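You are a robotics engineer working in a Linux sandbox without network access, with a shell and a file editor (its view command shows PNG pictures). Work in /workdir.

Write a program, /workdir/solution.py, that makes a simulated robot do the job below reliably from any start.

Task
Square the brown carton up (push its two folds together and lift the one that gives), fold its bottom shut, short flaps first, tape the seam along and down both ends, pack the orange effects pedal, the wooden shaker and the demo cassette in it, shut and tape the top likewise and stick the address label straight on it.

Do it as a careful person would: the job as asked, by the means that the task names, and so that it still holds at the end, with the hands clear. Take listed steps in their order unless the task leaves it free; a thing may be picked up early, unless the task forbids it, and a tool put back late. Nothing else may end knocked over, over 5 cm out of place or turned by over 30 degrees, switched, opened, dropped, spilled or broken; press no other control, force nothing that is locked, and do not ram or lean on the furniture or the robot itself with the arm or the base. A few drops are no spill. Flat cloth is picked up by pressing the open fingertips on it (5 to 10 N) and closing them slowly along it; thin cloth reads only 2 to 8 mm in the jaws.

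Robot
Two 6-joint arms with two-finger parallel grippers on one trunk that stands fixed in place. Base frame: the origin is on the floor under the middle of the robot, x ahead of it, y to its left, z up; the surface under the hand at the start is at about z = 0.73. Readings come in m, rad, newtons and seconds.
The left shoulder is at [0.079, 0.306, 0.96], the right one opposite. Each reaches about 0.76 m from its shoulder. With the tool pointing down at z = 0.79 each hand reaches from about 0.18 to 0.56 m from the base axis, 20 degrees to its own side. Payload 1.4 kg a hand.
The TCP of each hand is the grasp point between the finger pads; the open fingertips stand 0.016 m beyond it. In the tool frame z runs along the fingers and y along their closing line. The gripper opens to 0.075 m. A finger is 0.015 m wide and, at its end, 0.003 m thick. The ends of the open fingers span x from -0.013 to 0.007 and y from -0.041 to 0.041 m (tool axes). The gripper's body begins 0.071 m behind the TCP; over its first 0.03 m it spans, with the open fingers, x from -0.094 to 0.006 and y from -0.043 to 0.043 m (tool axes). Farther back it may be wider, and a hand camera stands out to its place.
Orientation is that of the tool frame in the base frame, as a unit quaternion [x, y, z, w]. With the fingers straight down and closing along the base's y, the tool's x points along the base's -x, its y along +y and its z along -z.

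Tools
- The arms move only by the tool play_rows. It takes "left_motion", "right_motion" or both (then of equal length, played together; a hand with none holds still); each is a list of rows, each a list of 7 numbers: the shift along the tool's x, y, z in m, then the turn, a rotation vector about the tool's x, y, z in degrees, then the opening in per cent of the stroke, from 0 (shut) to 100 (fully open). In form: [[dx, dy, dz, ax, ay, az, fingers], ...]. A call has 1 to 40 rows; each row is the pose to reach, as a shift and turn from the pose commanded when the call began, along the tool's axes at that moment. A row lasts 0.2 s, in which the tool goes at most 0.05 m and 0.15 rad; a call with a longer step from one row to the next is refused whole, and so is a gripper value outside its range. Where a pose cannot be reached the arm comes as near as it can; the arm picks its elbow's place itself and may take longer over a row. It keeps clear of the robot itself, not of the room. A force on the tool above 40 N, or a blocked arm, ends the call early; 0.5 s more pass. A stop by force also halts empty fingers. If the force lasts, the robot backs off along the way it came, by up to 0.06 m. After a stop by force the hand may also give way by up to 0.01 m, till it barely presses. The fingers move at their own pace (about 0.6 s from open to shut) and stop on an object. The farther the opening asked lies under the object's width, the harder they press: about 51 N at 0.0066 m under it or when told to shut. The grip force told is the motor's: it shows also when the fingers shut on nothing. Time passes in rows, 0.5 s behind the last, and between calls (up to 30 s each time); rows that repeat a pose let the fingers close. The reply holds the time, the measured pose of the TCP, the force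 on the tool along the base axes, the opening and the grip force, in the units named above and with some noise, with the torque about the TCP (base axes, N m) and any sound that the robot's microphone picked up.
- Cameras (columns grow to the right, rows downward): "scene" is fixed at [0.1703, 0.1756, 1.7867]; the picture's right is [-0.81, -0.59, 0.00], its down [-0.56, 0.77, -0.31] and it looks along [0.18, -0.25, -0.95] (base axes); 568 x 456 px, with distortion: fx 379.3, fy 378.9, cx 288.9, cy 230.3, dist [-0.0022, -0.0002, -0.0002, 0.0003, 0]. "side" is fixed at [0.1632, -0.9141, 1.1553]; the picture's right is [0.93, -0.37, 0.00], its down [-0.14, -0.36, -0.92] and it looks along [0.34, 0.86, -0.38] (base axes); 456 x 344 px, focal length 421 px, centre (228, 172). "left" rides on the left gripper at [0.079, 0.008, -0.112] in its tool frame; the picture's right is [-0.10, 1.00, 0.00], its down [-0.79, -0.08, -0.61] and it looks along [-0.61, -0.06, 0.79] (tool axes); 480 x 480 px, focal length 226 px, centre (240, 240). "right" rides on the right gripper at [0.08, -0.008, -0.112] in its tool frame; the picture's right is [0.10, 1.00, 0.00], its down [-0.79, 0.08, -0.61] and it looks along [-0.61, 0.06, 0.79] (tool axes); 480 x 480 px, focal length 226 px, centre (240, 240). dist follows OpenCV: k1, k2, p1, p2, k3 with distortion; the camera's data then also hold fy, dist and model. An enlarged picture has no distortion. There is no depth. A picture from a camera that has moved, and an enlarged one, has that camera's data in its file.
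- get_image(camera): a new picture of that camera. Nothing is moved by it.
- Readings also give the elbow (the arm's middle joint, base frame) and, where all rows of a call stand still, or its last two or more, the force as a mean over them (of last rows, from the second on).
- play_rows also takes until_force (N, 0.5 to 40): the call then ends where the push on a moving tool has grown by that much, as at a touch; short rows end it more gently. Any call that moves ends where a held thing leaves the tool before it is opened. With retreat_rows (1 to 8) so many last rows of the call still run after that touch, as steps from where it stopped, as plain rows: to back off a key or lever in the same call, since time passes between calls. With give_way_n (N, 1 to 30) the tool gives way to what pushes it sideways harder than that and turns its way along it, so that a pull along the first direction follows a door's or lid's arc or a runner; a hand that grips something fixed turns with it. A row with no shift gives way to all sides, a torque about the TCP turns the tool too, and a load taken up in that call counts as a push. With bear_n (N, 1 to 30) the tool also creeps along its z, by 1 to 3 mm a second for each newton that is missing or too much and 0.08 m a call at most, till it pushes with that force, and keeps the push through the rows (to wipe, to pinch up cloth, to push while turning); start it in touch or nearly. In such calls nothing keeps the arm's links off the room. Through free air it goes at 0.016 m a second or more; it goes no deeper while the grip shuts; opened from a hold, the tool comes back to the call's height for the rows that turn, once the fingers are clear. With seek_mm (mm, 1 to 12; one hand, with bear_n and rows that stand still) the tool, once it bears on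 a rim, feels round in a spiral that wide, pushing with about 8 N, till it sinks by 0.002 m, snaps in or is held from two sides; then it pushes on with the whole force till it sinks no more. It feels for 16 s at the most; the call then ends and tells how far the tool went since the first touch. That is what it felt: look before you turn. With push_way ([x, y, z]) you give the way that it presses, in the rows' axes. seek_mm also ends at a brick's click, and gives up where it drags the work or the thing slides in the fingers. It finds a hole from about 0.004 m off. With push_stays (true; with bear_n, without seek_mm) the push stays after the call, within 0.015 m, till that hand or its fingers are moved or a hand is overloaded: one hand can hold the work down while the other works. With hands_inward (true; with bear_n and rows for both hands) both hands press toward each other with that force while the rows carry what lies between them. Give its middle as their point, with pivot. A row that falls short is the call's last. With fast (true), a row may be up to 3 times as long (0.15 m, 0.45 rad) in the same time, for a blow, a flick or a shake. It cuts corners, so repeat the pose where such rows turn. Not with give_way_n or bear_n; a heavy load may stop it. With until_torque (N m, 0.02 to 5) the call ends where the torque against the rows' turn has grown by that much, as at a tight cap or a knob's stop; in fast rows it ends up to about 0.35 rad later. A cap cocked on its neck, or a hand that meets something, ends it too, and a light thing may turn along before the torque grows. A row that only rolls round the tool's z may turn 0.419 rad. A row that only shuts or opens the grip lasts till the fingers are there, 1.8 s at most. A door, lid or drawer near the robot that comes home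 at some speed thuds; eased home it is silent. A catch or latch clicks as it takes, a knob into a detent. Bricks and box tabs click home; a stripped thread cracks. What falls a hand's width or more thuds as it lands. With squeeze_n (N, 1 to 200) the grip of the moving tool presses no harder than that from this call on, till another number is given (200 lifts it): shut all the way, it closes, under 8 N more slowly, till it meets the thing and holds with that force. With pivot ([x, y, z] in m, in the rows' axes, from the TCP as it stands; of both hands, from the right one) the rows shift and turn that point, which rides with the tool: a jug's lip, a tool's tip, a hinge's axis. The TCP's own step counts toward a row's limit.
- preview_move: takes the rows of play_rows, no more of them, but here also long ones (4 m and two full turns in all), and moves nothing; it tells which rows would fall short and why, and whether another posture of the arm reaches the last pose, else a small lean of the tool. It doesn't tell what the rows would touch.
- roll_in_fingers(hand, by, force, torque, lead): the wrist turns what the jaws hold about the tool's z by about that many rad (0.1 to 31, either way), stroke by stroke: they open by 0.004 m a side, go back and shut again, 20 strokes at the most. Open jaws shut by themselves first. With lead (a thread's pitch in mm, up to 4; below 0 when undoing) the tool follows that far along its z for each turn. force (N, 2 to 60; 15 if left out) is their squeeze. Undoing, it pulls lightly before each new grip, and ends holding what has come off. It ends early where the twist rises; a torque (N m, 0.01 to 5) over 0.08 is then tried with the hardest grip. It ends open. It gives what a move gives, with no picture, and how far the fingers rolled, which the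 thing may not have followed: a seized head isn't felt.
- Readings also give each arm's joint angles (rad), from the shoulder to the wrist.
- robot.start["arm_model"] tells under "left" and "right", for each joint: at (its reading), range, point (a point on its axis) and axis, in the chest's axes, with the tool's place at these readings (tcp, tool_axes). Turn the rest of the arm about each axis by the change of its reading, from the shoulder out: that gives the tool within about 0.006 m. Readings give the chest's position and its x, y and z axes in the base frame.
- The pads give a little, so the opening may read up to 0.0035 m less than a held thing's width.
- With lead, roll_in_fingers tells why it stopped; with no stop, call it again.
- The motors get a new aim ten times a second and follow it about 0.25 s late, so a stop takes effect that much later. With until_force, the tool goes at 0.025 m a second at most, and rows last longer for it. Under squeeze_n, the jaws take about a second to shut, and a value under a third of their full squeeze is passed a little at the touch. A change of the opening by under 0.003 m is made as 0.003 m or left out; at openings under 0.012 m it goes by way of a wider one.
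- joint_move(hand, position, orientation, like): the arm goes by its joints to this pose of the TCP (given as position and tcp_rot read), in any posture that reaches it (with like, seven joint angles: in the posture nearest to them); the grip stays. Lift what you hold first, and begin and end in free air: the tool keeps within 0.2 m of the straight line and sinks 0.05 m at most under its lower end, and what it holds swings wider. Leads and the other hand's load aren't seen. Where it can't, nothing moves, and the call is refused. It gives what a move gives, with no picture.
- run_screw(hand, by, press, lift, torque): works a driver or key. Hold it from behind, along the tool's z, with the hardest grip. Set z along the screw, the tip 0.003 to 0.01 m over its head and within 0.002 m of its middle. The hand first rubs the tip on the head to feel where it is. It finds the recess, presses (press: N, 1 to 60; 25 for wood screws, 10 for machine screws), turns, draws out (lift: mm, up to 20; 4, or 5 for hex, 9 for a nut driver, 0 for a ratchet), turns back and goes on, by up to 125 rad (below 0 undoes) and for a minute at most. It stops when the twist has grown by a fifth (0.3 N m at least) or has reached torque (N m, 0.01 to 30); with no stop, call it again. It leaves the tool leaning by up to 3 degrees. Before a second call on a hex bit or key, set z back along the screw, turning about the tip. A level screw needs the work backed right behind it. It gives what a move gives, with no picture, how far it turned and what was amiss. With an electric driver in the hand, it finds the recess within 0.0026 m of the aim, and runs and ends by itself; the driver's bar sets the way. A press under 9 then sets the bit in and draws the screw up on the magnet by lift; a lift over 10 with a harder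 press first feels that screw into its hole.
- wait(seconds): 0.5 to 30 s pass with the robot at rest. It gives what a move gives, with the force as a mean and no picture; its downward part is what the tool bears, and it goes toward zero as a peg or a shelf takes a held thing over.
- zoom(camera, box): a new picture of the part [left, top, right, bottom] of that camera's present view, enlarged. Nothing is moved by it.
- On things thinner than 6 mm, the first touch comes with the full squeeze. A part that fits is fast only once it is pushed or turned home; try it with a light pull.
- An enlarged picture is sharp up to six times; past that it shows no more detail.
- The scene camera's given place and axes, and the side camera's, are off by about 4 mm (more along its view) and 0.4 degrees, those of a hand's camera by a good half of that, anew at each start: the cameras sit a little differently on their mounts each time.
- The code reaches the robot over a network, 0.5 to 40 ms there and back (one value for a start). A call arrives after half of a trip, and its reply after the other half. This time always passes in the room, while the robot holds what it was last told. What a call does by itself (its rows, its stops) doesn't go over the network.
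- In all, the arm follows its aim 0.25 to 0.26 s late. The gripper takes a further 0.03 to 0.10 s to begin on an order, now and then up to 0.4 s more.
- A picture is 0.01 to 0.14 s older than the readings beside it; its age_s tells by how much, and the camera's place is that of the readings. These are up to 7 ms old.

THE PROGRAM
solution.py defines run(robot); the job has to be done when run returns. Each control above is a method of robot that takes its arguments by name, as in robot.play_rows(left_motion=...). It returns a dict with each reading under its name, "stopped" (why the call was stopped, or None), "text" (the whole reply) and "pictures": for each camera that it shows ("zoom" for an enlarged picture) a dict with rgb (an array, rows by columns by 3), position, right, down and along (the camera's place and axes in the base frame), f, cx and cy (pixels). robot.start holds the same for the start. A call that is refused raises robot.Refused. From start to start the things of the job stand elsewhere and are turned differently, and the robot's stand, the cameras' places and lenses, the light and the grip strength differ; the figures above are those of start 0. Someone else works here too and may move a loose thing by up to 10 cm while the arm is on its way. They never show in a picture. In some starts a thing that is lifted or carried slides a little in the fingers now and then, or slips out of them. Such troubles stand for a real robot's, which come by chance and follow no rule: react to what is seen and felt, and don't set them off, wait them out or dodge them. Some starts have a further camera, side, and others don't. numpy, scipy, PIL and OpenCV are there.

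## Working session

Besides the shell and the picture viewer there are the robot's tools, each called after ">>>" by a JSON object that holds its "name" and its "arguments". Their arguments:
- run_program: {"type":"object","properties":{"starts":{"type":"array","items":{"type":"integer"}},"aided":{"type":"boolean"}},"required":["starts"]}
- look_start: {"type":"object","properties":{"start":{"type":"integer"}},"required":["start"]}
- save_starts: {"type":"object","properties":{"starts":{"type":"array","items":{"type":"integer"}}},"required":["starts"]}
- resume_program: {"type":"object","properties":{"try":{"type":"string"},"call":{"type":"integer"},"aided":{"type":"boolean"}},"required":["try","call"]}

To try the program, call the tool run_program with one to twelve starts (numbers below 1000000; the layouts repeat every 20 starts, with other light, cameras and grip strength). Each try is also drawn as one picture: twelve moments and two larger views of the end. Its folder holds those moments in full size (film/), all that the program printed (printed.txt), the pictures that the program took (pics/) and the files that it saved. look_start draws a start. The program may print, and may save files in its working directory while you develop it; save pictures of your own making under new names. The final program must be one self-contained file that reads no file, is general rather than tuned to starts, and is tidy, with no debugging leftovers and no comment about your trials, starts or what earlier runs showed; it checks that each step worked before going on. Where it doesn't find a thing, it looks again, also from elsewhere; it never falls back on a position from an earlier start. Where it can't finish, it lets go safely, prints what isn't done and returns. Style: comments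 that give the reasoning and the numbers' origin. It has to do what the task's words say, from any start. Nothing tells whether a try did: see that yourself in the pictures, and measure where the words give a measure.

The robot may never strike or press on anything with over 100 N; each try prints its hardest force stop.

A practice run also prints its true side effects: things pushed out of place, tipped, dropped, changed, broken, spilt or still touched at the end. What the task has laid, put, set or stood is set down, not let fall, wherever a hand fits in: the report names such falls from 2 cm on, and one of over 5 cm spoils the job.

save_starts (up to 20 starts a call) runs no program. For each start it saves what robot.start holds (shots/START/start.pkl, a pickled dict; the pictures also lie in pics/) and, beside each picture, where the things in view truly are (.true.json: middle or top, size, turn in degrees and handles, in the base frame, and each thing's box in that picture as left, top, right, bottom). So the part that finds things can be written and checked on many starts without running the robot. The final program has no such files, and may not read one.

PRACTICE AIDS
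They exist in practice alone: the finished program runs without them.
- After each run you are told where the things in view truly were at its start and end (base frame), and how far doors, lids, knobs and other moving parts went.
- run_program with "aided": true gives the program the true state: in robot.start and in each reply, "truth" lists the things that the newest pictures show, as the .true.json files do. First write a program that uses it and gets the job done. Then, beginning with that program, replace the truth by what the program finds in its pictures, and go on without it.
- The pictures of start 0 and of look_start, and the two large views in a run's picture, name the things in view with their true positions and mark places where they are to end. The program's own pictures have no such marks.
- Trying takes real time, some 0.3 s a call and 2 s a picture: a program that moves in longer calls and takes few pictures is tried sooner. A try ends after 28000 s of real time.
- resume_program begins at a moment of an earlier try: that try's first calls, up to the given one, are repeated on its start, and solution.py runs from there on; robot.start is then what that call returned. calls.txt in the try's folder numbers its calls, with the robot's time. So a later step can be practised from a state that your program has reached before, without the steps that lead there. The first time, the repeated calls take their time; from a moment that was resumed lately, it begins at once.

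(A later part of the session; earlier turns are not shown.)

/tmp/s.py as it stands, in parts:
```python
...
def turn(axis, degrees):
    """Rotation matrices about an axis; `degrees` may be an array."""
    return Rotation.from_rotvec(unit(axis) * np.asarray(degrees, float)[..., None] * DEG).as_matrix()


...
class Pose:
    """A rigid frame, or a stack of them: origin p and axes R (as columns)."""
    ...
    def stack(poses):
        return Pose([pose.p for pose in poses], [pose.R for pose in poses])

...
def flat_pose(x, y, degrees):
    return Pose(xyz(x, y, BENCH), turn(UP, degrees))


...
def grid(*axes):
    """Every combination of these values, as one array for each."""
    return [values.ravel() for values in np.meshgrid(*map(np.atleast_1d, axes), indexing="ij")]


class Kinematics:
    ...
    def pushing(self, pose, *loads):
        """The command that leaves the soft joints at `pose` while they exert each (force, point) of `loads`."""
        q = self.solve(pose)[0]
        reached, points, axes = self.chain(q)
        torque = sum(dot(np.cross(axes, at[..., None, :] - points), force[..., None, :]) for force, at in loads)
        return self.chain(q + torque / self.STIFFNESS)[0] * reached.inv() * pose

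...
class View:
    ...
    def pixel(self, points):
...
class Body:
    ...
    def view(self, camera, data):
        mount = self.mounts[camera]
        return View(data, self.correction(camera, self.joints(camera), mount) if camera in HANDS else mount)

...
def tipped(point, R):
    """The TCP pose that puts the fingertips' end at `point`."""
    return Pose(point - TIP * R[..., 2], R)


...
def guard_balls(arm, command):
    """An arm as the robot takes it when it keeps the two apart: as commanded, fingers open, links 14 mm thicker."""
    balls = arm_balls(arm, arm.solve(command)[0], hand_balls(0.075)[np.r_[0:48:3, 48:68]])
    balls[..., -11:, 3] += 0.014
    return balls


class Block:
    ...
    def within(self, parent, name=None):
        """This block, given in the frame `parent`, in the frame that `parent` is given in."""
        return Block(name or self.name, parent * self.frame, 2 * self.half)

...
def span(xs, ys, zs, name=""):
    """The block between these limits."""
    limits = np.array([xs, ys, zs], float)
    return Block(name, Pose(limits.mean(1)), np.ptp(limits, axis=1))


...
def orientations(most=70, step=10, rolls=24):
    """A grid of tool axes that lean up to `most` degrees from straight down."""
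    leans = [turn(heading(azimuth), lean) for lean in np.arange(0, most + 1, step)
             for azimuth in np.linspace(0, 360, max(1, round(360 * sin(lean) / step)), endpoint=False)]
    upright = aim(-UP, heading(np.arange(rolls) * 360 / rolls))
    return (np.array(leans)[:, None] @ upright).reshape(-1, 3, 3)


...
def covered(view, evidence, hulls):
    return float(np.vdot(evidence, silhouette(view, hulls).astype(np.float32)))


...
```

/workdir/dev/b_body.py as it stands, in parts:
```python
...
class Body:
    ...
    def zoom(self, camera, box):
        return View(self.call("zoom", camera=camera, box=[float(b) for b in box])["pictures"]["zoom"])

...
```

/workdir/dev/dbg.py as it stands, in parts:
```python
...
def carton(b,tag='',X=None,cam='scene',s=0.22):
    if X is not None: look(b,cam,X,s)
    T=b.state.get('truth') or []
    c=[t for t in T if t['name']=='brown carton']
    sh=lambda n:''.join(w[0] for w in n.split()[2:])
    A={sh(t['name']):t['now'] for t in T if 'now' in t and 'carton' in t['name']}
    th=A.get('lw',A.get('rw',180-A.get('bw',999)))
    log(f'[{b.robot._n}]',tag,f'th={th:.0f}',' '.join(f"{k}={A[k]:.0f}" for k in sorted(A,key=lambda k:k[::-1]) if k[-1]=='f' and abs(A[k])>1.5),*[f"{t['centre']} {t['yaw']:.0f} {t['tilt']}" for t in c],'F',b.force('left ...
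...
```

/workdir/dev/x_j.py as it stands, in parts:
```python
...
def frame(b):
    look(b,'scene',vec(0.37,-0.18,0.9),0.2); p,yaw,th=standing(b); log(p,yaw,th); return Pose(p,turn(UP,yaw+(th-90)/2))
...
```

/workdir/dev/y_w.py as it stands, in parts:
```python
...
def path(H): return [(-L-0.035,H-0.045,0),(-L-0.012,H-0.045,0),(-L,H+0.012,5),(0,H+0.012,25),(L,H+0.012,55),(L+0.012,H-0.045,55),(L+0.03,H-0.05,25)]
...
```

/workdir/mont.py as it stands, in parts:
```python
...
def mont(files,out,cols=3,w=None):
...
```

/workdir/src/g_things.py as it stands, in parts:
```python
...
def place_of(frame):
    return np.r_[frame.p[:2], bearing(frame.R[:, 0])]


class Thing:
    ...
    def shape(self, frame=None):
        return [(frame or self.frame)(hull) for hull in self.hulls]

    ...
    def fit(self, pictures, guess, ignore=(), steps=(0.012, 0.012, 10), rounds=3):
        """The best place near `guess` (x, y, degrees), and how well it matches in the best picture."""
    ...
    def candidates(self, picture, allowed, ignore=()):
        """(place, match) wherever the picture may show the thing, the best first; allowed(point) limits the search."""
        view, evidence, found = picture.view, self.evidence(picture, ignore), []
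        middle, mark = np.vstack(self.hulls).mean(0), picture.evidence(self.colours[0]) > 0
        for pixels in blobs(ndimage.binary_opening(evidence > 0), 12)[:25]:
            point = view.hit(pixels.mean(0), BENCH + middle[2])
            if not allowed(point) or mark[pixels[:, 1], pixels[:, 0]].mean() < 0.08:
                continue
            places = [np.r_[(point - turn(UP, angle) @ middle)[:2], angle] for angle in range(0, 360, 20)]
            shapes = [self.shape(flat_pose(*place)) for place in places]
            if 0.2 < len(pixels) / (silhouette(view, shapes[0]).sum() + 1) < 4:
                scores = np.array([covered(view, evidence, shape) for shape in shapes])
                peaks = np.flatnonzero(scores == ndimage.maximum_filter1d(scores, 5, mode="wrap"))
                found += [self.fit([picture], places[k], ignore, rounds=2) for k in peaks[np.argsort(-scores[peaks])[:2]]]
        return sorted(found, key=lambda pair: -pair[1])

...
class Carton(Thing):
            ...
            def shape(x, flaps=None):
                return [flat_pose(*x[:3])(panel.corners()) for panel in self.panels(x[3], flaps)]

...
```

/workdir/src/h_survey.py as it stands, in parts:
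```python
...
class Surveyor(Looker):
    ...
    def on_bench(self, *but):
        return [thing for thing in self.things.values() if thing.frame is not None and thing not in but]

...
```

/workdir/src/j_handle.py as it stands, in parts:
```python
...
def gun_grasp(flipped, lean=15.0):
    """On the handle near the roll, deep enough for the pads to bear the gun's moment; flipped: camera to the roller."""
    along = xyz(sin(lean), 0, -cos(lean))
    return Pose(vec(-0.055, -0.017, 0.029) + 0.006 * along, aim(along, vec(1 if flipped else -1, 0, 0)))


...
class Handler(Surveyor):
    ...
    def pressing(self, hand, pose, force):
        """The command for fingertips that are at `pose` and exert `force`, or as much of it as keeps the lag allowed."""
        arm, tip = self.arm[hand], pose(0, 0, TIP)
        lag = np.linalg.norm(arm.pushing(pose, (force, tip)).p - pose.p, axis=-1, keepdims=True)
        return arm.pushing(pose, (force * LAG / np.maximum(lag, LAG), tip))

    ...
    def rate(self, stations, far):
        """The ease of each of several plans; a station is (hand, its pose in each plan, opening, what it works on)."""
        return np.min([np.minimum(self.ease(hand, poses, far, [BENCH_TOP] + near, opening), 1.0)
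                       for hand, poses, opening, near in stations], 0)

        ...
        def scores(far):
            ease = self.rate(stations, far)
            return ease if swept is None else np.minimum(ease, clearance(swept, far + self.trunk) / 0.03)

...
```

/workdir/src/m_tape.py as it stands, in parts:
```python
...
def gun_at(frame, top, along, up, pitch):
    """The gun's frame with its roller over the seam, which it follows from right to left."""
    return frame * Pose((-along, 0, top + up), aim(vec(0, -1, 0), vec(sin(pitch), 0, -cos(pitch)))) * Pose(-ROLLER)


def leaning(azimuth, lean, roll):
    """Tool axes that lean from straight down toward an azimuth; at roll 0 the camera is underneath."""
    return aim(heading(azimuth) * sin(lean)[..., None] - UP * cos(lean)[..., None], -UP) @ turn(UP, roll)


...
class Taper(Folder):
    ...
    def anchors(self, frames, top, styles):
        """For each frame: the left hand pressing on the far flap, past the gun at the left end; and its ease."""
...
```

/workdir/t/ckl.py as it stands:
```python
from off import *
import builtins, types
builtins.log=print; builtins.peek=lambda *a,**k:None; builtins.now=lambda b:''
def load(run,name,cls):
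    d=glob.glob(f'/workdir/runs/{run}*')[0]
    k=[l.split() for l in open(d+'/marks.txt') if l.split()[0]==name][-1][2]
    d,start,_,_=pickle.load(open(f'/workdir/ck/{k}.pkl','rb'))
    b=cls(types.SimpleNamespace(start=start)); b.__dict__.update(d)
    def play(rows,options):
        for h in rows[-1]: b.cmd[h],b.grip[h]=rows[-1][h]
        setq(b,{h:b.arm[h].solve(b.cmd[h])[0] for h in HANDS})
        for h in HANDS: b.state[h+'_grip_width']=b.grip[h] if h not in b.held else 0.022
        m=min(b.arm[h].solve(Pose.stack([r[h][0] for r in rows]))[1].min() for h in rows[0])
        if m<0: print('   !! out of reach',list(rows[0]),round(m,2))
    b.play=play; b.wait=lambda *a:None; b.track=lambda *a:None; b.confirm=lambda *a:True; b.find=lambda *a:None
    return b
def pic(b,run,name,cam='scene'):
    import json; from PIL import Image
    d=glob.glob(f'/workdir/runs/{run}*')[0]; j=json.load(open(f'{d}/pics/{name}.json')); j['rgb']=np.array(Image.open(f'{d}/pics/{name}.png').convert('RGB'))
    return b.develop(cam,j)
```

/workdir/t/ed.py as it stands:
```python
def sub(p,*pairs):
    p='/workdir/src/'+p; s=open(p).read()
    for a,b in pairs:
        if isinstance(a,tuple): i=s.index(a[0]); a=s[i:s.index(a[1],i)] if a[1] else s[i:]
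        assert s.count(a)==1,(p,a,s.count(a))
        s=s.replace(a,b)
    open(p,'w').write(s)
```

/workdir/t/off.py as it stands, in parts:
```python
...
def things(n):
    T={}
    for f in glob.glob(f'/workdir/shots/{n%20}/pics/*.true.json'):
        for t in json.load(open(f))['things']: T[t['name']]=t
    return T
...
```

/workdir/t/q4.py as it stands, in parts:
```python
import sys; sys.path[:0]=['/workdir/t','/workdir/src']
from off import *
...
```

View /workdir/v/a.png

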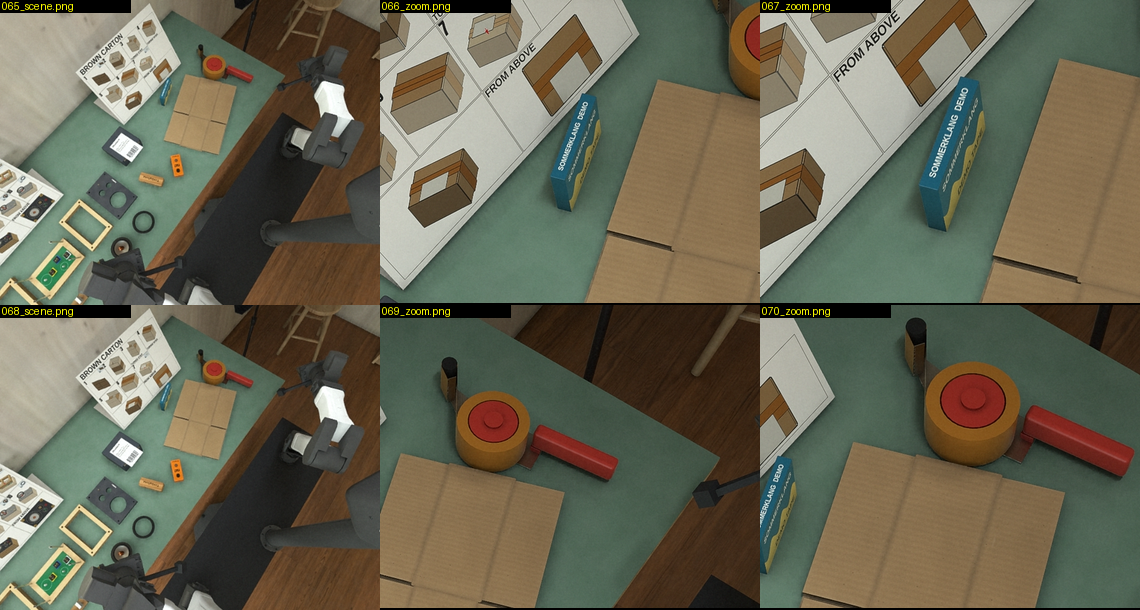

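```bash
cd /workdir && sed -n 199,214p runs/092_start3/log.txt | cut -c1-170; grep -n "Failed\|line .*in \(fetch\|shift\|tape\|put\|withdraw\|lost\|seal\|arrange\)" runs/092_start3/log.txt | tail -12 | cut -c1-150; python3 - <<'E'
import sys; sys.path.insert(0,'/workdir/t')
from ed import sub
sub('/workdir/src/g_things.py',('''                found += [self.fit([picture], places[k], ignore, rounds=2) for k in peaks[np.argsort(-scores[peaks])[:2]]]
''','''                fits = [self.fit([picture], places[k], ignore, rounds=2) for k in peaks[np.argsort(-scores[peaks])[:2]]]
                found.append(max(fits, key=lambda fit: covered(view, evidence, self.shape(flat_pose(*fit[0])))))
'''))
E
cat > t/p15.py <<'E'
from ckl import *
from q_job import *
import json
for run,mark in (('092_start0','survey'),('090_start10','survey'),('092_start10','survey'),('092_start3','survey'),('092_start7','survey')):
    b=load(run,mark,Worker); g=b.things['tape gun']; others=[h for o in b.on_bench(g) for h in o.shape()]
    d=glob.glob(f'/workdir/runs/{run}*')[0]
    for f in sorted(glob.glob(d+'/pics/*zoom.png')):
        n=os.path.basename(f)[:-4]
        if not 60<int(n[:3])<(110 if '3' in run[-1] else 76) and not (run.startswith('090') and int(n[:3])>200): continue
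        p=pic(b,run,n); u=p.view.pixel(g.frame.p)
        if not ((u>60).all() and (u<p.view.size-60).all()): continue
        c=g.candidates(p,b.possible,others)
        if c and c[0][1]>0.4: print(run,n,[(np.round(x[0],3).tolist(),round(x[1],2)) for x in c[:1]])
E
cd t; timeout 500 python3 p15.py
```

```text
arrange 0 0.79 1.43 [1.0, 1.0, 1.0, 0.79, 1.0, 1.0, 1.0]
confirm tape gun 0.98 [8.7 1.3 0.4]
[472 t=796] taken tape gun right 0.0218 [ 0.26 -0.   -0.97]
holder 1.0 [ 0.64  0.   -0.77]
[479 t=819] peek held [-0.0453 -0.0024  0.1772] [-3.1  3.6 13.5] th=89 bbf=90 fbf=90 lbf=94 rbf=90 [0.388, -0.216, 0.856] -54 90
[480 t=821] roll [-140.  -55.  -10.    0.    0.] [-143.   -2.  -56.] [2. 2. 0.]
[481 t=823] roll [-118.  -62.  -10.    2.    0.] [-120.   -1.  -61.] [3. 0. 1.]
[482 t=825] roll [-120.  -62.  -10.    6.    0.] [-116.   -1.  -62.] [ 5. -0.  0.]
[483 t=827] roll [-120.    0.  -10.    6.    0.] [-116.   -4.   -6.] [ 5.  1. -1.]
[484 t=827] peek leg th=89 bbf=90 fbf=90 lbf=94 rbf=90 [0.388, -0.216, 0.856] -54 90
[485 t=829] roll [-120.    4.  -10.    0.    0.] [-122.   -1.    1.] [-0.  0. -0.]
[486 t=831]   !! stopped in row 3 (right hand): the held thing left the tool; the commanded pose is now the measured one
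resync left 0.075 0.2
[493 t=842] track 0.94 [  0.45   -0.173 -54.096] 90 [90. 33. 44. 90.] | true th=89 bbf=90 fbf=90 lbf=94 rbf=90 [0.388, -0.217, 0.856] -54 90 err [-0. -0.  1.] -0.1
tape [[9.2, 8.9, 9.0, 9.2, 9.3, 8.8, 8.9, 9.1, 9.1, 9.2, 9.1, 9.0, 9.2, 9.2, 9.1, 9.2, 9.6], [-1.4, -1.4, -1.7, -1.4, -1.7, -1.4, -1.3, -1.7, -1.3, -1.8, -1.5, -1.6, -1.9
tape [[7.6, 7.3, 7.4, 7.4], [-1.3, -1.2, -0.8, -0.6]]
240:a_base.Failed: the tape gun can't be moved
247:  File "/workdir/src/m_tape.py", line 93, in seal
250:  File "/workdir/src/m_tape.py", line 125, in tape
253:  File "/workdir/src/j_handle.py", line 291, in fetch
256:  File "/workdir/src/j_handle.py", line 271, in shift
257:    raise Failed(f"the {thing.name} can't be moved")
258:a_base.Failed: the tape gun can't be moved
262:  File "/workdir/src/m_tape.py", line 125, in tape
265:  File "/workdir/src/j_handle.py", line 291, in fetch
268:  File "/workdir/src/j_handle.py", line 271, in shift
269:    raise Failed(f"the {thing.name} can't be moved")
270:a_base.Failed: the tape gun can't be moved
092_start0 061_zoom [([0.577, -0.529, 138.459], np.float64(0.91))]
092_start0 069_zoom [([0.535, -0.475, 268.878], 0.97)]
092_start0 070_zoom [([0.536, -0.475, 267.677], 0.98)]
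090_start10 069_zoom [([0.645, -0.513, -2.052], 0.95)]
090_start10 070_zoom [([0.645, -0.513, -2.303], 0.95)]
090_start10 258_zoom [([0.644, -0.514, -1.058], 0.97)]
090_start10 278_zoom [([0.574, -0.521, 270.711], 0.94)]
090_start10 279_zoom [([0.575, -0.52, 270.182], 0.93)]
092_start10 069_zoom [([0.646, -0.513, -2.048], 0.95)]
092_start10 070_zoom [([0.645, -0.513, 357.894], 0.95)]
092_start3 072_zoom [([0.525, -0.525, 116.169], 0.95)]
092_start3 073_zoom [([0.537, -0.506, 150.6], 0.96)]
092_start3 078_zoom [([0.503, -0.459, 253.343], 0.95)]
092_start3 079_zoom [([0.468, -0.513, 12.818], 0.96)]
092_start3 105_zoom [([0.468, -0.513, 13.028], 0.95)]
092_start3 106_zoom [([0.468, -0.513, 13.264], 0.94)]
092_start7 066_zoom [([0.423, -0.554, -4.914], 0.95)]
092_start7 067_zoom [([0.424, -0.554, -4.781], 0.94)]Traceback (most recent call last):
  File "<stdin>", line 3, in <module>
  File "/workdir/t/ed.py", line 2, in sub
    p='/workdir/src/'+p; s=open(p).read()
                           ~~~~^^^
FileNotFoundError: [Errno 2] No such file or directory: '/workdir/src//workdir/src/g_things.py'
```

```bash
cd /workdir && python3 - <<'E'
import sys; sys.path.insert(0,'/workdir/t')
from ed import sub
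sub('g_things.py',('''                found += [self.fit([picture], places[k], ignore, rounds=2) for k in peaks[np.argsort(-scores[peaks])[:2]]]
''','''                fits = [self.fit([picture], places[k], ignore, rounds=2) for k in peaks[np.argsort(-scores[peaks])[:2]]]
                found.append(max(fits, key=lambda fit: covered(view, evidence, self.shape(flat_pose(*fit[0])))))
'''))
E
cd t; timeout 500 python3 p15.py | cut -c1-80; cd ..; for d in runs/0[6-9]*; do if grep -q "held thing left\|not in the hand" $d/log.txt 2>/dev/null; then echo "== $d"; grep "taken\|held thing left\|not in the hand" $d/log.txt | cut -c1-75 | head -12; fi; done; echo; for d in runs/0[89]*; do echo -n "$(basename $d):$(grep -c taken $d/log.txt) "; done
```

```text
092_start0 061_zoom [([0.541, -0.549, 69.591], np.float64(0.89))]
092_start0 069_zoom [([0.51, -0.523, 6.907], 0.95)]
092_start0 070_zoom [([0.509, -0.523, 6.618], 0.95)]
090_start10 069_zoom [([0.645, -0.513, -2.052], 0.95)]
090_start10 070_zoom [([0.645, -0.513, -2.303], 0.95)]
090_start10 258_zoom [([0.644, -0.514, -1.058], 0.97)]
090_start10 278_zoom [([0.574, -0.521, 270.711], 0.94)]
090_start10 279_zoom [([0.575, -0.52, 270.182], 0.93)]
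092_start10 069_zoom [([0.646, -0.513, -2.048], 0.95)]
092_start10 070_zoom [([0.645, -0.513, 357.894], 0.95)]
092_start3 072_zoom [([0.469, -0.513, 13.119], 0.94)]
092_start3 073_zoom [([0.468, -0.513, 13.107], 0.94)]
092_start3 078_zoom [([0.468, -0.513, 12.684], 0.95)]
092_start3 079_zoom [([0.468, -0.513, 12.818], 0.96)]
092_start3 105_zoom [([0.468, -0.513, 13.028], 0.95)]
092_start3 106_zoom [([0.468, -0.513, 13.264], 0.94)]
092_start7 066_zoom [([0.423, -0.554, -4.914], 0.95)]
092_start7 067_zoom [([0.424, -0.554, -4.781], 0.94)]
== runs/061_start9
[96 t=139]   !! stopped in row 5 (right hand): the held thing left the tool
== runs/062_start5
[98 t=139]   !! stopped in row 7 (right hand): the held thing left the tool
== runs/069_start9
[162 t=248]   !! stopped in row 3 (right hand): the held thing left the too
== runs/071_start5
[131 t=206]   !! stopped in row 4 (right hand): the held thing left the too
== runs/078_start5
[334 t=528]   !! stopped in row 8 (right hand): the held thing left the too
== runs/085_start5
[358 t=576] taken effects pedal right 0.0396 [ 0.28  0.   -0.96]
[383 t=618] taken shaker left 0.0353 [-0.5   0.   -0.87]
[400 t=646] taken shaker right 0.0353 [ 0.22  0.   -0.98]
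[425 t=689] taken cassette right 0.0162 [ 0.09 -0.5  -0.86]
[475 t=760]   !! stopped in row 2 (right hand): the held thing left the too
== runs/086_start5
[356 t=574] taken effects pedal right 0.0396 [ 0.28  0.   -0.96]
[382 t=616] taken shaker left 0.0353 [-0.5   0.   -0.87]
[400 t=646] taken shaker right 0.0353 [ 0.22  0.   -0.98]
[425 t=688] taken cassette right 0.0162 [ 0.09 -0.5  -0.86]
[479 t=766]   !! stopped in row 4 (right hand): the held thing left the too
== runs/088_start5
[184 t=282]   !! stopped in row 1 (right hand): the held thing left the too
[255 t=402] taken tape gun right 0.022 [ 0.26 -0.   -0.97]
[271 t=428]   !! stopped in row 6 (right hand): the held thing left the too
[283 t=445] taken tape gun right 0.022 [ 0.26  0.   -0.97]
== runs/090_start0
[75 t=112] taken tape gun right 0.0218 [ 0.5   0.   -0.87]
[183 t=308]   !! stopped in row 2 (right hand): the held thing left the too
[185 t=310]   !! stopped in row 2 (right hand): the held thing left the too
[256 t=431] taken tape gun right 0.0218 [ 0.5   0.   -0.87]
[274 t=461] taken tape gun right 0.0218 [ 0.26 -0.   -0.97]
== runs/090_start10
[169 t=281]   !! stopped in row 2 (right hand): the held thing left the too
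[232 t=385] taken tape gun right 0.0218 [ 0.5   0.   -0.87]
== runs/090_start5
[225 t=378] taken tape gun right 0.022 [ 0.26  0.   -0.97]
[241 t=404] taken tape gun right 0.022 [ 0.26  0.   -0.97]
[243 t=414]   !! stopped in row 5 (right hand): the held thing left the too
a_base.Slipped: a move was stopped: stopped in row 5 (right hand): the held
== runs/090_start7
[74 t=111] taken tape gun right 0.0218 [ 0.26 -0.   -0.97]
[190 t=300]   !! stopped in row 1 (right hand): the held thing left the too
[260 t=423] taken tape gun right 0.0218 [ 0.  0. -1.]
[275 t=448] taken tape gun right 0.0218 [ 0.26 -0.   -0.97]
[346 t=591] taken tape gun right 0.0218 [ 0.26 -0.   -0.97]
[415 t=734] taken tape gun right 0.0218 [ 0.26 -0.   -0.97]
== runs/092_start10
[164 t=275]   !! stopped in row 2 (right hand): the held thing left the too
[165 t=276]   !! stopped in row 2 (right hand): the held thing left the too
[240 t=401] taken tape gun right 0.0218 [ 0.5   0.   -0.87]
[258 t=432] taken tape gun right 0.0218 [ 0.26 -0.   -0.97]
[354 t=638] taken effects pedal right 0.0394 [-0.28 -0.   -0.96]
[374 t=670] taken shaker left 0.0353 [ 0.  0. -1.]
[392 t=693] taken shaker right 0.0354 [ 0.22 -0.   -0.98]
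[418 t=739] taken cassette right 0.0163 [ 0.5  -0.43 -0.75]
[521 t=819] taken cassette right 0.0164 [-0.09 -0.   -1.  ]
[550 t=864]   !! stopped in row 2 (right hand): the held thing left the too
[570 t=891]   !! stopped in row 2 (right hand): the held thing left the too
[571 t=892]   !! stopped in row 1 (right hand): the held thing left the too
== runs/092_start3
[109 t=133] taken effects pedal right 0.0396 [ 0.5  -0.   -0.87]
[128 t=161] taken tape gun right 0.0218 [ 0.5   0.   -0.87]
[147 t=190] taken shaker right 0.0352 [ 0.26  0.   -0.97]
[257 t=388]   !! stopped in row 1 (right hand): the held thing left the too
[320 t=495] taken tape gun right 0.0218 [ 0.26 -0.   -0.97]
[395 t=644] taken tape gun right 0.0218 [ 0.26 -0.   -0.97]
[472 t=796] taken tape gun right 0.0218 [ 0.26 -0.   -0.97]
[486 t=831]   !! stopped in row 3 (right hand): the held thing left the too
== runs/092_start7
[73 t=111] taken tape gun right 0.0218 [ 0.5   0.   -0.87]
[167 t=272]   !! stopped in row 2 (right hand): the held thing left the too
[168 t=273]   !! stopped in row 1 (right hand): the held thing left the too
[235 t=389] taken tape gun right 0.0218 [ 0.5  -0.   -0.87]
[252 t=416] taken tape gun right 0.0218 [ 0.26 -0.   -0.97]

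080_start5:0 081_start5:0 082_start5:0 083_start5:2 084_start5:0 085_start5:4 086_start5:4 087_start5:0 088_start10:0 088_start3:0 088_start5:2 088_start7:1 089_start5:0 090_start0:3 090_start10:1 090_start3:3 090_start5:2 090_start7:5 091_start5:0 092_start0:0 092_start10:9 092_start3:6 092_start5:2 092_start7:3 
```

```bash
cd /workdir && sed -n '/^\[255/,/^\[283/p' runs/088_start5/log.txt | cut -c1-130 | head -16; echo; grep -n "^\[2[234][0-9] \|^shift\|^confirm" runs/090_start5/log.txt | tail -7| cut -c1-130; ls runs/092_start3/pics | grep png | tail -14 | tr '\n' ' '; cat runs/092_start3/printed.txt | head -5; python3 - <<'E'
from PIL import Image
import sys; sys.path.insert(0,'/workdir'); from mont import mont
import glob
f=sorted(glob.glob('/workdir/runs/092_start3/pics/*.png'))
f=[x for x in f if 'scene' in x or 'zoom' in x]
mont(f[-12:-6],'/workdir/v/a.png',3,380)
E
```

```text
[255 t=402] taken tape gun right 0.022 [ 0.26 -0.   -0.97]
confirm tape gun 0.98 [ 2.6 -2.7 -1. ]
[271 t=428]   !! stopped in row 6 (right hand): the held thing left the tool; the commanded pose is now the measured one
confirm tape gun 0.98 [ 3.3 -1.6 -0.8]
[283 t=445] taken tape gun right 0.022 [ 0.26  0.   -0.97]

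107:shift tape gun right 3.93 [ 0.5224 -0.4684  9.1876] [ 0.5  -0.46 60.  ]
108:confirm tape gun 0.85 [ 6.  -3.6 -0.1]
109:[225 t=378] taken tape gun right 0.022 [ 0.26  0.   -0.97]
110:confirm tape gun 0.98 [ 4.3 -0.7 -1. ]
111:[241 t=404] taken tape gun right 0.022 [ 0.26  0.   -0.97]
112:[243 t=414]   !! stopped in row 5 (right hand): the held thing left the tool; the commanded pose is now the measured one
123:[244 t=414] peek failed th=89 bbf=46 fbf=50 rbf=88 [0.366, -0.171, 0.856] -50 90
503_left.png 508_right.png 516_right.png 527_zoom.png 532_zoom.png 539_zoom.png 540_zoom.png 542_zoom.png 543_zoom.png 547_left.png 552_right.png 558_zoom.png 565_zoom.png 567_zoom.png 
```

View /workdir/v/a.png

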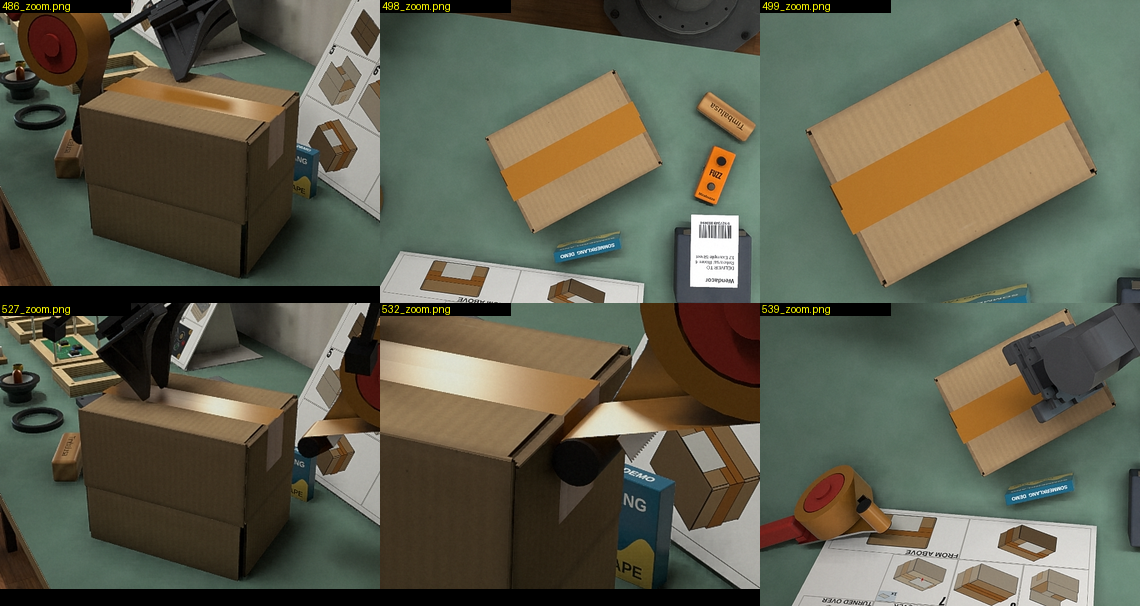

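```bash
cd /workdir && sed -n 135,198p src/g_things.py; cat > t/p15.py <<'E'
from ckl import *
from q_job import *
b=load('092_start5','seal1',Worker)
for t in b.things.values():
    if t.name in LOOSE: t.frame=None
O=orientations(60)
for yaw in (-50,-58,-66):
  print('yaw',yaw)
  for x in (0.38,0.42,0.46,0.50):
    row=[]
    for y in (-0.28,-0.22,-0.16,-0.10):
        f=flat_pose(x,y,yaw); u=f.R[:,0]; slab=[span((-0.108,0.108),(-0.2,0.115),(-0.05,0.3)).within(f)]
        out=[]
        for h in HANDS:
            ax=f.R@turn(vec(0,1,0),SIDE[h]*90)@O
            st=[(h,tipped(f(PIVOT+SWING[k])+SIDE[h]*(LONG+CARD/2+g)*u,ax),0.0,slab) for k,g in ((0,0.03),(0,0),(3,0))]
            e=b.rate(st,[]); k=e.argmax(); out.append(f"{e[k]:5.2f}")
            if h=='right': out.append(str(np.round(ax[k][:,2]@f.R,1)))
        row.append(' '.join(out))
    print(x,' | '.join(row))
E
cd t; timeout 300 python3 p15.py
```

```text
        self.hulls = FLAT if self.stance == "flat" else [panel.corners() for panel in self.panels()]
        points = np.vstack(self.hulls)
        self.blocks = [span(*np.column_stack([points.min(0), points.max(0)]))]

    def parts(self, which=range(8), **state):
        """Some of the panels, in the base frame."""
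        panels = self.panels(**state)
        return [panels[k].within(self.frame) for k in which]

    def top(self):
        """The standing carton's height with its flaps shut."""
        return self.depth() + RIM + CARD / 2

    def body(self):
        return upright(2 * LONG + CARD, 2 * SHORT + CARD, self.top()).within(self.frame, "carton")

    def flap(self, side, frame=None):
        wall = self.panels()[side].within(frame or self.frame)
        return Flap(wall.frame(0, 0, wall.half[2]), wall.frame.R[:, 0])

    def track(self, picture, ignore):
        """Fit place and shear to a picture, near where they were; returns how well that matches."""
        if self.stance == "flat":
            place, match = self.fit([picture], place_of(self.frame), ignore)
        else:
            evidence = self.evidence(picture, ignore)

            def shape(x, flaps=None):
                return [flat_pose(*x[:3])(panel.corners()) for panel in self.panels(x[3], flaps)]

            x = best_fit(lambda x: covered(picture.view, evidence, shape(x)), np.r_[place_of(self.frame), self.shear],
                         (0.02, 0.02, 8, 8 * (not self.sealed)), 4)
            place, match = x[:3], agreement(picture.view, evidence, shape(x))
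            flaps = self.flaps
            if match < 0.93 and self.stance == "standing" and 0 < flaps.sum() < 360:
                # A flap may not stand as its fold should have left it.
                bent = np.flatnonzero(flaps)

                def angles(values):
                    return np.bincount(bent, np.clip(values, 1, 90), 4)

                flaps = angles(best_fit(lambda values: covered(picture.view, evidence, shape(x, angles(values))), flaps[bent], 25 + 0 * bent))
                match = agreement(picture.view, evidence, shape(x, flaps))
            if match > 0.8:
                self.reshape(shear=x[3], flaps=flaps)
        if match > 0.8:
            self.frame = flat_pose(*place)
        return match

    def guesses(self, picture, stances, allowed, ignore):
        """(match, a carton) for each of these stances on each large patch of card in a picture."""
        view, evidence = picture.view, self.evidence(picture, ignore)
        patches = [pixels for pixels in blobs(ndimage.binary_opening(evidence > 0, iterations=2), 2000)
                   if allowed(view.hit(pixels.mean(0), BENCH + 0.08))]
        for pixels, stance in itertools.product(patches[:2], stances):
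            other = copy.copy(self)
            other.reshape(stance=stance, shear=85.0)
            corners = np.vstack(other.hulls)
            # An open tube shows only thin walls, which fit nothing but their very place; its outline leads there.
            outline = cv2.fillConvexPoly(np.full_like(evidence, -1), cv2.convexHull(pixels.astype(np.int32)), 1)

            def score(place):
                return covered(view, outline, [flat_pose(*place)(corners)])

yaw -50
0.38  0.93 -0.41 [-0.5  0.5 -0.7] |  0.93  0.50 [-0.5  0.7 -0.5] |  0.93  0.60 [-0.5  0.7 -0.5] |  0.93  1.00 [-0.6  0.5 -0.6]
0.42  1.00 -0.43 [-0.5  0.3 -0.8] |  1.00  0.31 [-0.5  0.6 -0.6] |  1.00  0.53 [-0.5  0.6 -0.6] |  1.00  0.84 [-0.6  0.6 -0.5]
0.46  1.00 -0.85 [-0.5  0.8 -0.3] |  1.00 -0.35 [-0.5  0.6 -0.6] |  1.00  0.18 [-0.5  0.6 -0.6] |  1.00  0.45 [-0.5  0.6 -0.6]
0.5  1.00 -1.03 [-0.5  0.7 -0.5] |  1.00 -0.42 [-0.5  0.8 -0.3] |  1.00  0.09 [-0.5  0.8 -0.2] |  1.00  0.56 [-0.5  0.8 -0.3]
yaw -58
0.38  1.00  0.25 [-0.5  0.5 -0.7] |  1.00  0.60 [-0.5  0.7 -0.5] |  1.00  1.00 [-0.6  0.6 -0.5] |  1.00  1.00 [-0.6  0.3 -0.7]
0.42  1.00  0.31 [-0.5  0.6 -0.6] |  1.00  0.56 [-0.5  0.6 -0.6] |  1.00  0.94 [-0.6  0.6 -0.5] |  1.00  1.00 [-0.6  0.5 -0.6]
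0.46  1.00 -0.27 [-0.5  0.6 -0.6] |  1.00  0.31 [-0.5  0.6 -0.6] |  1.00  0.57 [-0.5  0.3 -0.8] |  1.00  1.00 [-0.6  0.6 -0.5]
0.5  1.00 -0.39 [-0.5  0.8 -0.2] |  1.00  0.05 [-0.5  0.8 -0.2] |  1.00  0.49 [-0.5  0.8 -0.3] |  1.00  0.94 [-0.6  0.6 -0.5]
yaw -66
0.38  1.00  0.60 [-0.5  0.7 -0.5] |  1.00  1.00 [-0.6  0.6 -0.5] |  1.00  1.00 [-0.6  0.3 -0.7] |  1.00  1.00 [-0.8  0.3 -0.6]
0.42  1.00  0.56 [-0.5  0.6 -0.6] |  1.00  0.86 [-0.6  0.7 -0.3] |  1.00  1.00 [-0.6  0.5 -0.6] |  1.00  1.00 [-0.8  0.4 -0.5]
0.46  1.00  0.31 [-0.5  0.6 -0.6] |  1.00  0.67 [-0.6  0.6 -0.5] |  1.00  1.00 [-0.6  0.5 -0.6] |  1.00  1.00 [-0.8  0.4 -0.5]
0.5  1.00  0.02 [-0.5  0.8 -0.2] |  1.00  0.43 [-0.5  0.8 -0.3] |  1.00  0.97 [-0.6  0.6 -0.5] |  1.00  1.00 [-0.8  0.4 -0.5]
```

```bash
cd /workdir && cat src/l_fold.py
```

```text
from k_open import *

# How far each flap is folded. A short one that springs back to under 82 degrees wedges the long ones, so the left one is
# tucked right in. The things in the carton leave the right one no room for that: it is held down instead.
FOLDS = (165, 133, 91, 91)
# The stages of a fold: the flap's angle, the tool's lean, how far from the hinge the fingertip is, and the push in N.
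# The creases give at 0.27 and 0.39 N m, as measured with the arm; the pushes are a little above what that takes.
SHORT_FOLD = ((0, 55, 0.051, 5), (12, 55, 0.051, 10), (25, 55, 0.051, 9.5), (40, 55, 0.051, 7), (55, 55, 0.051, 5.5),
              (72, 42, 0.048, 5.5), (87, 22, 0.048, 5.5), (100, 3, 0.048, 5.5))
LONG_FOLD = ((0, 55, 0.053, 7), (12, 55, 0.053, 13.5), (25, 55, 0.053, 11.5), (40, 52, 0.055, 8), (55, 45, 0.057, 7),
             (68, 28, 0.06, 8), (80, 12, 0.06, 7), (91, 0, 0.06, 9))


def sprung(angle):
    """Where a flap springs back to from this angle, as measured on pictures."""
    return np.clip(0.59 * (angle - 8), 0, 90)


def stretch(camera, forward):
    """A finger is a wedge of 42 degrees. Leaning along a flap's edge, it is crossed by that so many times farther back."""
    return np.maximum(cos(42) / cos(np.minimum(42 + camera * forward, 85)), 1 / cos(forward))


def ploughing(flap, side, camera, forward, along):
    """The stages (angle, tool, opening, downward push, where that acts) of folding a flap with one hand.

    A sideways push would slide the light carton away. So the hand comes from over the carton, and the slope of a finger
    ploughs the flap's edge inward with a force that points mostly down; later the fingertip presses on its face.
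    A short flap has to go far past the level: there the other finger backs the wall, and the jaws squeeze the two.
    """
    upright = turn(flap.out, forward) @ aim(-UP, np.multiply.outer(camera, flap.along))
    shift, wide, stages = np.multiply.outer(along, flap.along), 0.07 * (side < 2), []

    def add(angle, tip, lean, opening, push, at):
        tool = tipped(tip + shift + flap.normal(lean) * opening / 2, turn(flap.along, -lean) @ upright)
        stages.append((angle, tool, opening, push, at + shift))

    for angle, lean, radius, push in SHORT_FOLD if wide else LONG_FOLD:
        if angle < 60:
            # Farther back the finger thickens fast, which adds to its slope.
            back = np.minimum((FLAP - radius) * stretch(camera, forward), 0.035)
            thick, overlap = np.interp(back, (0.012, 0.024, 0.052), (0.005, 0.007, 0.02)), back / stretch(camera, forward)
            at, lean = flap.point(angle, FLAP, CARD / 2), lean - np.interp(thick, (0.007, 0.012), (0, 8))
            tip = at - overlap[..., None] * flap.direction(lean) + thick[..., None] * flap.normal(lean)
        else:
            tip = at = flap.point(angle, radius, 0.003)
        add(angle, tip, lean, wide, push, at)
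    for angle in np.arange(117, FOLDS[side] + 1, 16):
        at = flap.point(angle, np.interp(angle, (100, 165), (0.048, 0.038)), CARD / 2)
        opening = (flap.hinge - at) @ flap.out + np.interp(angle, (100, 135), (0.022, 0.002))
        add(angle, at, 0, opening, 1 + 6.3 * sin(angle), at)
    return stages


class Folder(Opener):
    """Folds the flaps of the standing carton."""

    def close(self):
        """Fold the four flaps in, the short ones first."""
        for side in (1, 0, 2, 3)[self.carton.folded:]:
            for _ in range(4):
                if side == 1 and self.carton.shear < 84.5 and not self.carton.sealed:
                    self.true_up()
                done = self.fold(side)
                self.track()
                if done:
                    self.carton.folded += 1
                    break
            else:
                raise Failed("a flap does not fold")

    def plan_fold(self, side):
        """The hand that has the more room to fold a flap, its stages, and the room that these take."""
        carton = self.carton
        if side < 2:
            styles = grid((-1, 1), np.arange(-30, 31, 10), (-0.04, -0.025, -0.01, 0.01, 0.025, 0.04))
            others = carton.parts([k for k in range(4, 8) if k != 4 + side])
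        else:
            styles = grid((-1, 1), np.arange(-60, 61, 10), np.arange(-0.08, 0.081 if side == 3 else -0.03, 0.02))
            others = carton.parts([9 - side]) + [carton.body()]
        styles = np.array(styles)[:, stretch(*styles[:2]) < 2.1]
        stages, plans = ploughing(carton.flap(side), side, *styles), []
        for h in HANDS[:1] if side == 2 else HANDS:
            stations = [(h, stages[i][1], stages[i][2], others) for i in (0, 3, 4, 5, 7, -1)]
            liking = 0.25 * np.minimum(self.arm[h].strength(stages[1][1]) - stages[1][3] - 0.5, 0)
            liking -= 3 * np.abs(styles[2]) + 0.5 * stretch(*styles[:2])
            plans.append(((self.judge(stations)[0] + liking).max(), h, stations, liking))
        _, hand, stations, liking = max(plans)
        k = self.arrange(stations, liking)
        log("fold", side, hand, styles[:, k])  #D
        return hand, ploughing(carton.flap(side), side, *styles[:, k]), self.room_for(stations, k)

    def fold(self, side):
        """Fold one flap in, from wherever it stands. False if it doesn't come along."""
        carton, flap = self.carton, self.carton.flap(side)
        hand, stages, room = self.plan_fold(side)
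        if side == 2:
            self.hold_short(Cloud("left arm", np.vstack([guard_balls(self.arm[hand], self.pressing(hand, tool, -push * UP))
                                                         for _, tool, _, push, _ in stages])), room)
        else:
            self.make_way(hand, room)
        first = max(k for k, stage in enumerate(stages) if stage[0] <= carton.flaps[side])
        self.reach(hand, stages[first][1].moved(0.04 * UP + 0.01 * flap.out), stages[0][2])
        self.move({hand: stages[first][1]}, speed=0.08)
        reached = first
        while reached < len(stages) and self.plough(hand, flap, *stages[reached]):
            reached += 1
        done = reached == len(stages) and (side > 1 or self.tuck(hand, flap, FOLDS[side]))
        if done:
            for _, tool, self.grip[hand], _, _ in stages[-2:6:-1] if side < 2 else stages[6:4:-1]:
                self.move({hand: tool}, speed=0.06)
        rise = 0.1 * UP if side < 2 or not done else flap.point(45, 0.055, 0.03) - flap.point(68, 0.06)
        self.move({hand: [self.pose(hand), self.pose(hand).moved(rise)]}, speed=0.08)
        if side == 2:
            self.move({"right": self.cmd["right"].moved(0.09 * UP)}, speed=0.1)
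        carton.flaps[side] = max(carton.flaps[side], sprung(stages[reached - (1 if done else 2)][0]) * (reached > 1))
        carton.reshape()
        return done

    def plough(self, hand, flap, angle, tool, opening, push, at):
        """One stage of a fold. False if the flap doesn't come along, or the finger has slipped off it.

        The carton slides under a sideways push of 0.3 of its load. A hand that lags adds to that push, so it is
        made to catch up by a greater load.
        """
        self.grip[hand], slant = opening, np.interp(angle, (0, 12, 25, 55, 68, 90), (0.05, 0.19, 0.14, 0.11, 0.18, 0))
        for push in np.minimum(push + vec(0, 2, 4), self.arm[hand].strength(tool)):
            stopped = self.move({hand: self.arm[hand].pushing(tool, (-push * (UP + slant * flap.out), at))},
                                speed=0.08, spin=25, hold=1)
            behind, high = (self.pose(hand).p - tool.p) @ np.column_stack([flap.out, UP])
            log(now(self), f" push {angle} {push:.0f} {1000 * behind:.0f} {1000 * high:.0f} w {1000 * self.width(hand):.0f}/{1000 * opening:.0f}", np.round(self.force(hand) @ self.carton.frame.R), carton_truth(self))  #D
            if stopped and "blocked" in stopped:
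                return False
            if not 0 < angle < 95 or high + min(behind, 0.01) < 0.005:
                break
        return -0.03 < high < (0.011 if angle < 100 else 0.025)

    def tuck(self, hand, flap, angle):
        """Squeeze a short flap on to this angle. The pad's friction on the wall keeps the hand higher than was asked."""
        depth = (flap.hinge - self.tip(hand))[2]
        opening = depth * np.tan((180 - angle) * DEG) + 0.001
        for _ in range(2):
            self.move({hand: [opening]}, hold=2)
        log(now(self), f" tuck {depth:.4f} w {1000 * self.width(hand):.1f}/{1000 * opening:.1f}", np.round(self.force(hand) @ self.carton.frame.R), np.round(1000 * (flap.hinge - self.tip(hand))[2]), carton_truth(self))  #D
        return depth > 0.012 and self.width(hand) < opening + 0.003

    def hold_short(self, *keep_off):
        """Hold the right short flap down with the right hand, near the far wall, where the near flap doesn't come."""
        carton, flap = self.carton, self.carton.flap(1)
        flaps = [panel for angle in (0, 30, 60, 90) for panel in carton.parts([6], flaps=np.full(4, angle))] + carton.parts([7])
        poses = tipped(flap.point(93, 0.042, CARD / 2) + 0.038 * flap.along, orientations(40))
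        k = self.arrange([("right", pose, 0.0, flaps + [carton.body()]) for pose in (poses, poses.moved(0.09 * UP))],
                         np.minimum(clearance(guard_balls(self.arm["right"], poses), keep_off) / 0.01, 2) - poses.R[:, 2, 2])
        self.make_way("right", self.room_for([("right", poses, 0.0, [])], k))
        self.reach("right", poses[k].moved(0.09 * UP), 0.0)
        self.settle("right", poses[k].moved(0.025 * UP))
        self.move({"right": self.pressing("right", poses[k], -2 * UP)}, speed=0.05, hold=1)
        peek(self, f"short held {np.round(1000 * (self.pose('right').p - poses[k].p) @ carton.frame.R)} {poses[k].R[:, 2] @ carton.frame.R}")  #D

    def make_way(self, hand, room):
        """Park the other hand if it is near the room that this one needs."""
        other = HANDS[hand == "left"]
        if clearance(arm_balls(self.arm[other], self.joints(other), self.carried(other)), [room]) < 0.06:
            self.park(other, self.obstacles() + [room])

    def flap_grasps(self, side, along=0.0):
        """The tool, in the carton's frame, pinching a flap's edge in several ways; and the liking for each."""
        flap, angle = self.carton.flap(side, Pose()), self.carton.flaps[side]
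        camera, forward = grid((-1, 1), np.arange(-60, 61, 15))
        axes = turn(flap.along, -angle) @ turn(flap.out, forward) @ aim(-UP, np.outer(camera, flap.along))
        return tipped(flap.point(angle, FLAP - 0.02) + along * flap.along, axes), -np.abs(forward) / 200

    def pinch(self, hand, pose):
        self.reach(hand, pose * Pose(-0.05 * UP), 0.024)
        self.settle(hand, pose)
        self.move({hand: [0.0]}, hold=3, squeeze_n=200)

    def unpinch(self, hand):
        self.move({hand: [0.024] * 3 + [self.cmd[hand] * Pose(-0.05 * UP)]}, speed=0.08)

    def true_up(self):
        """Square the standing tube: moving it may have skewed it, and then the short flaps would catch on the long ones.

        The left hand holds the near wall by its flap, and the right one pushes the far wall along. From anywhere past
        the square the corners spring back to about 87 degrees.
        """
        carton = self.carton
        frame, u = carton.frame, carton.frame.R[:, 0]
        tools, liking = self.flap_grasps(2, -0.06)
        grasp, axes = frame * tools, frame.R @ orientations(60)
        corner = vec(LONG + CARD / 2, 0, carton.depth() + 0.02) - SHORT * heading(carton.shear)

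        def pusher(style, angle, gap=0.0):
            return tipped(frame(corner + 0.125 * heading(angle)) + gap * u, axes[style])

        def stations(style):
            right_wall = carton.parts([1, 5])
            return [("right", pusher(style, carton.shear, gap), 0.0, right_wall) for gap in (0.03, 0)] + [("right", pusher(style, 105), 0.0, [])]

        style = self.styles_for(lambda _, i: stations(i), 1, -0.8 * axes[..., 2] @ u)
        k = self.arrange([("left", pose, 0.024, []) for pose in (grasp * Pose(-0.05 * UP), grasp)] + stations(style.repeat(len(liking))), liking)
        self.reach("right", pusher(style[0], carton.shear, 0.03), 0.0)
        self.pinch("left", grasp[k])
        self.move({"right": [pusher(style[0], carton.shear), self.pressing("right", pusher(style[0], 105), -3 * u)],
                   "left": [grasp[k], self.pressing("left", grasp[k], 3 * u)]}, speed=0.05, hold=2)
        peek(self, f"trued {np.round(axes[style[0]][:, 2] @ frame.R, 2)} {np.round(self.force('left') @ frame.R, 1)} {np.round(self.force('right') @ frame.R, 1)}")  #D
        self.move({"right": [pusher(style[0], 85), pusher(style[0], carton.shear, 0.03)], "left": grasp[k]}, speed=0.05)
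        self.unpinch("left")
        carton.frame = frame.moved(SHORT * (cos(87) - cos(carton.shear)) * u)
        carton.reshape(shear=87.0)
        self.track()

    def drag(self, goals, liking):
        """Pinch a long flap and slide the standing carton to one of these frames."""
        carton = self.carton
        (near, fancy), (far, _) = self.flap_grasps(2), self.flap_grasps(3)
        goal, style = grid(np.arange(len(goals.p)), np.arange(2 * len(fancy)))
        tools = Pose.stack([*near, *far])[style]
        start, end, back = carton.frame * tools, goals[goal] * tools, Pose(-0.05 * UP)
        k = self.arrange([("right", pose, 0.024, []) for pose in (start * back, start, end, end * back)],
                         liking[goal] + np.tile(fancy, 2)[style], placed(carton.blocks[0].balls(0.015), goals[goal]))
        log("drag", place_of(carton.frame), place_of(goals[goal[k]]), style[k])  #D
        self.pinch("right", start[k])
        way = [carton.frame.toward(goals[goal[k]], share) * tools[k] for share in (0.25, 0.5, 0.75, 1)]
        self.move({"right": way}, speed=0.06, spin=20, hold=2)
        self.unpinch("right")
        carton.frame = goals[goal[k]]
        self.track()
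```

```bash
cd /workdir && grep "\[284 " runs/092_start7/log.txt | head -1 | cut -c1-260; cat > t/p15.py <<'E'
from ckl import *
from q_job import *
b=load('092_start7','close1',Worker); f=b.carton.frame; print(place_of(f)); top=b.carton.top()
styles = grid((0.03, 0.045, 0.06, 0.075, 0.09), np.arange(-60, -14, 15), (55, 65), np.arange(-90, 1, 30))
poses,ease=b.anchors(Pose.stack([f]),top,styles); P=poses[0]; print(ease,P.R.T@f.R)
L,R=b.arm['left'],b.arm['right']; u=f.R[:,0]
cl=b.pressing('left',P,-ANCHOR*UP-2.5*u); gl=guard_balls(L,cl)
for al in (0.07,0.085,0.095,0.101,0.11,0.12):
    g=gun_at(f,top,al,0.006,78); c=R.pushing(g*gun_grasp(True),(GUN_WEIGHT*UP,g(GUN_MIDDLE)),(-0.6*u-6*UP,g(ROLLER))); gr=guard_balls(R,c)
    D=np.linalg.norm(gl[:,None,:3]-gr[None,:,:3],axis=-1)-gl[:,3,None]-gr[None,:,3]; i,j=np.unravel_index(D.argmin(),D.shape)
    print(al,round(D.min(),4),i,j,len(gl),np.round(gl[i],3),np.round(gr[j],3))
# greedy swing styles
az,le,ro=grid(np.arange(90,181,15),np.arange(30,81,10),np.arange(-180,180,15)); A=leaning(az,le,ro); k=A[:,0,2]<-0.45; az,le,ro,A=az[k],le[k],ro[k],A[k]
for t in b.things.values():
    if t.name in LOOSE: t.frame=None
E=[]
for x,y,yaw in zip(*grid((0.38,0.44,0.5),(-0.28,-0.2,-0.12),(-50,-58,-66))):
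    f=flat_pose(x,y,yaw); u=f.R[:,0]; slab=[span((-0.108,0.108),(-0.2,0.115),(-0.05,0.3)).within(f)]
    E.append(b.rate([('right',tipped(f(PIVOT+SWING[k])+(LONG+CARD/2+g)*u,f.R@A),0.0,slab) for k,g in ((0,0.03),(0,0),(3,0))],[]))
E=np.clip(E,0,0.6); best=np.zeros(len(E)); print(E.max(1).mean())
for _ in range(4):
    k=np.maximum(E,best[:,None]).mean(0).argmax(); best=np.maximum(best,E[:,k]); print(az[k],le[k],ro[k],best.mean())
E
cd t; timeout 300 python3 p15.py; grep -h "^swing" ../runs/09*/log.txt | cut -c1-100
```

```text
[284 t=488]   !! ['right hand out of reach, approached as far as the arm can: row 1 (row 1: the arm would meet the other arm; short by 0.005 m and 0.0 rad)']
[  0.4167  -0.2198 -62.5388]
[0.605] [[-0.7618 -0.463  -0.4532]
 [ 0.0948  0.6124 -0.7849]
 [ 0.6409 -0.6409 -0.4226]]
0.07 0.0418 39 0 47 [0.377 0.081 1.04  0.055] [0.322 0.001 1.024 0.002]
0.085 0.0336 37 9 47 [0.31  0.128 1.059 0.058] [0.259 0.041 1.049 0.01 ]
0.095 0.0287 37 9 47 [0.31  0.128 1.059 0.058] [0.254 0.05  1.049 0.01 ]
0.101 0.0262 37 9 47 [0.31  0.128 1.059 0.058] [0.251 0.055 1.049 0.01 ]
0.11 0.023 37 9 47 [0.31  0.128 1.059 0.058] [0.247 0.063 1.049 0.01 ]
0.12 0.0191 36 9 47 [0.276 0.151 1.068 0.059] [0.243 0.072 1.049 0.01 ]
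0.38048818473600043
135 50 45 0.31716697993041265
135 60 -165 0.34010207791827773
120 70 165 0.35297956675063535
135 40 -150 0.3647560438547843
swing [array([ 0.94,  0.17, -0.3 ]), array([-0.64,  0.6 , -0.48])]
```

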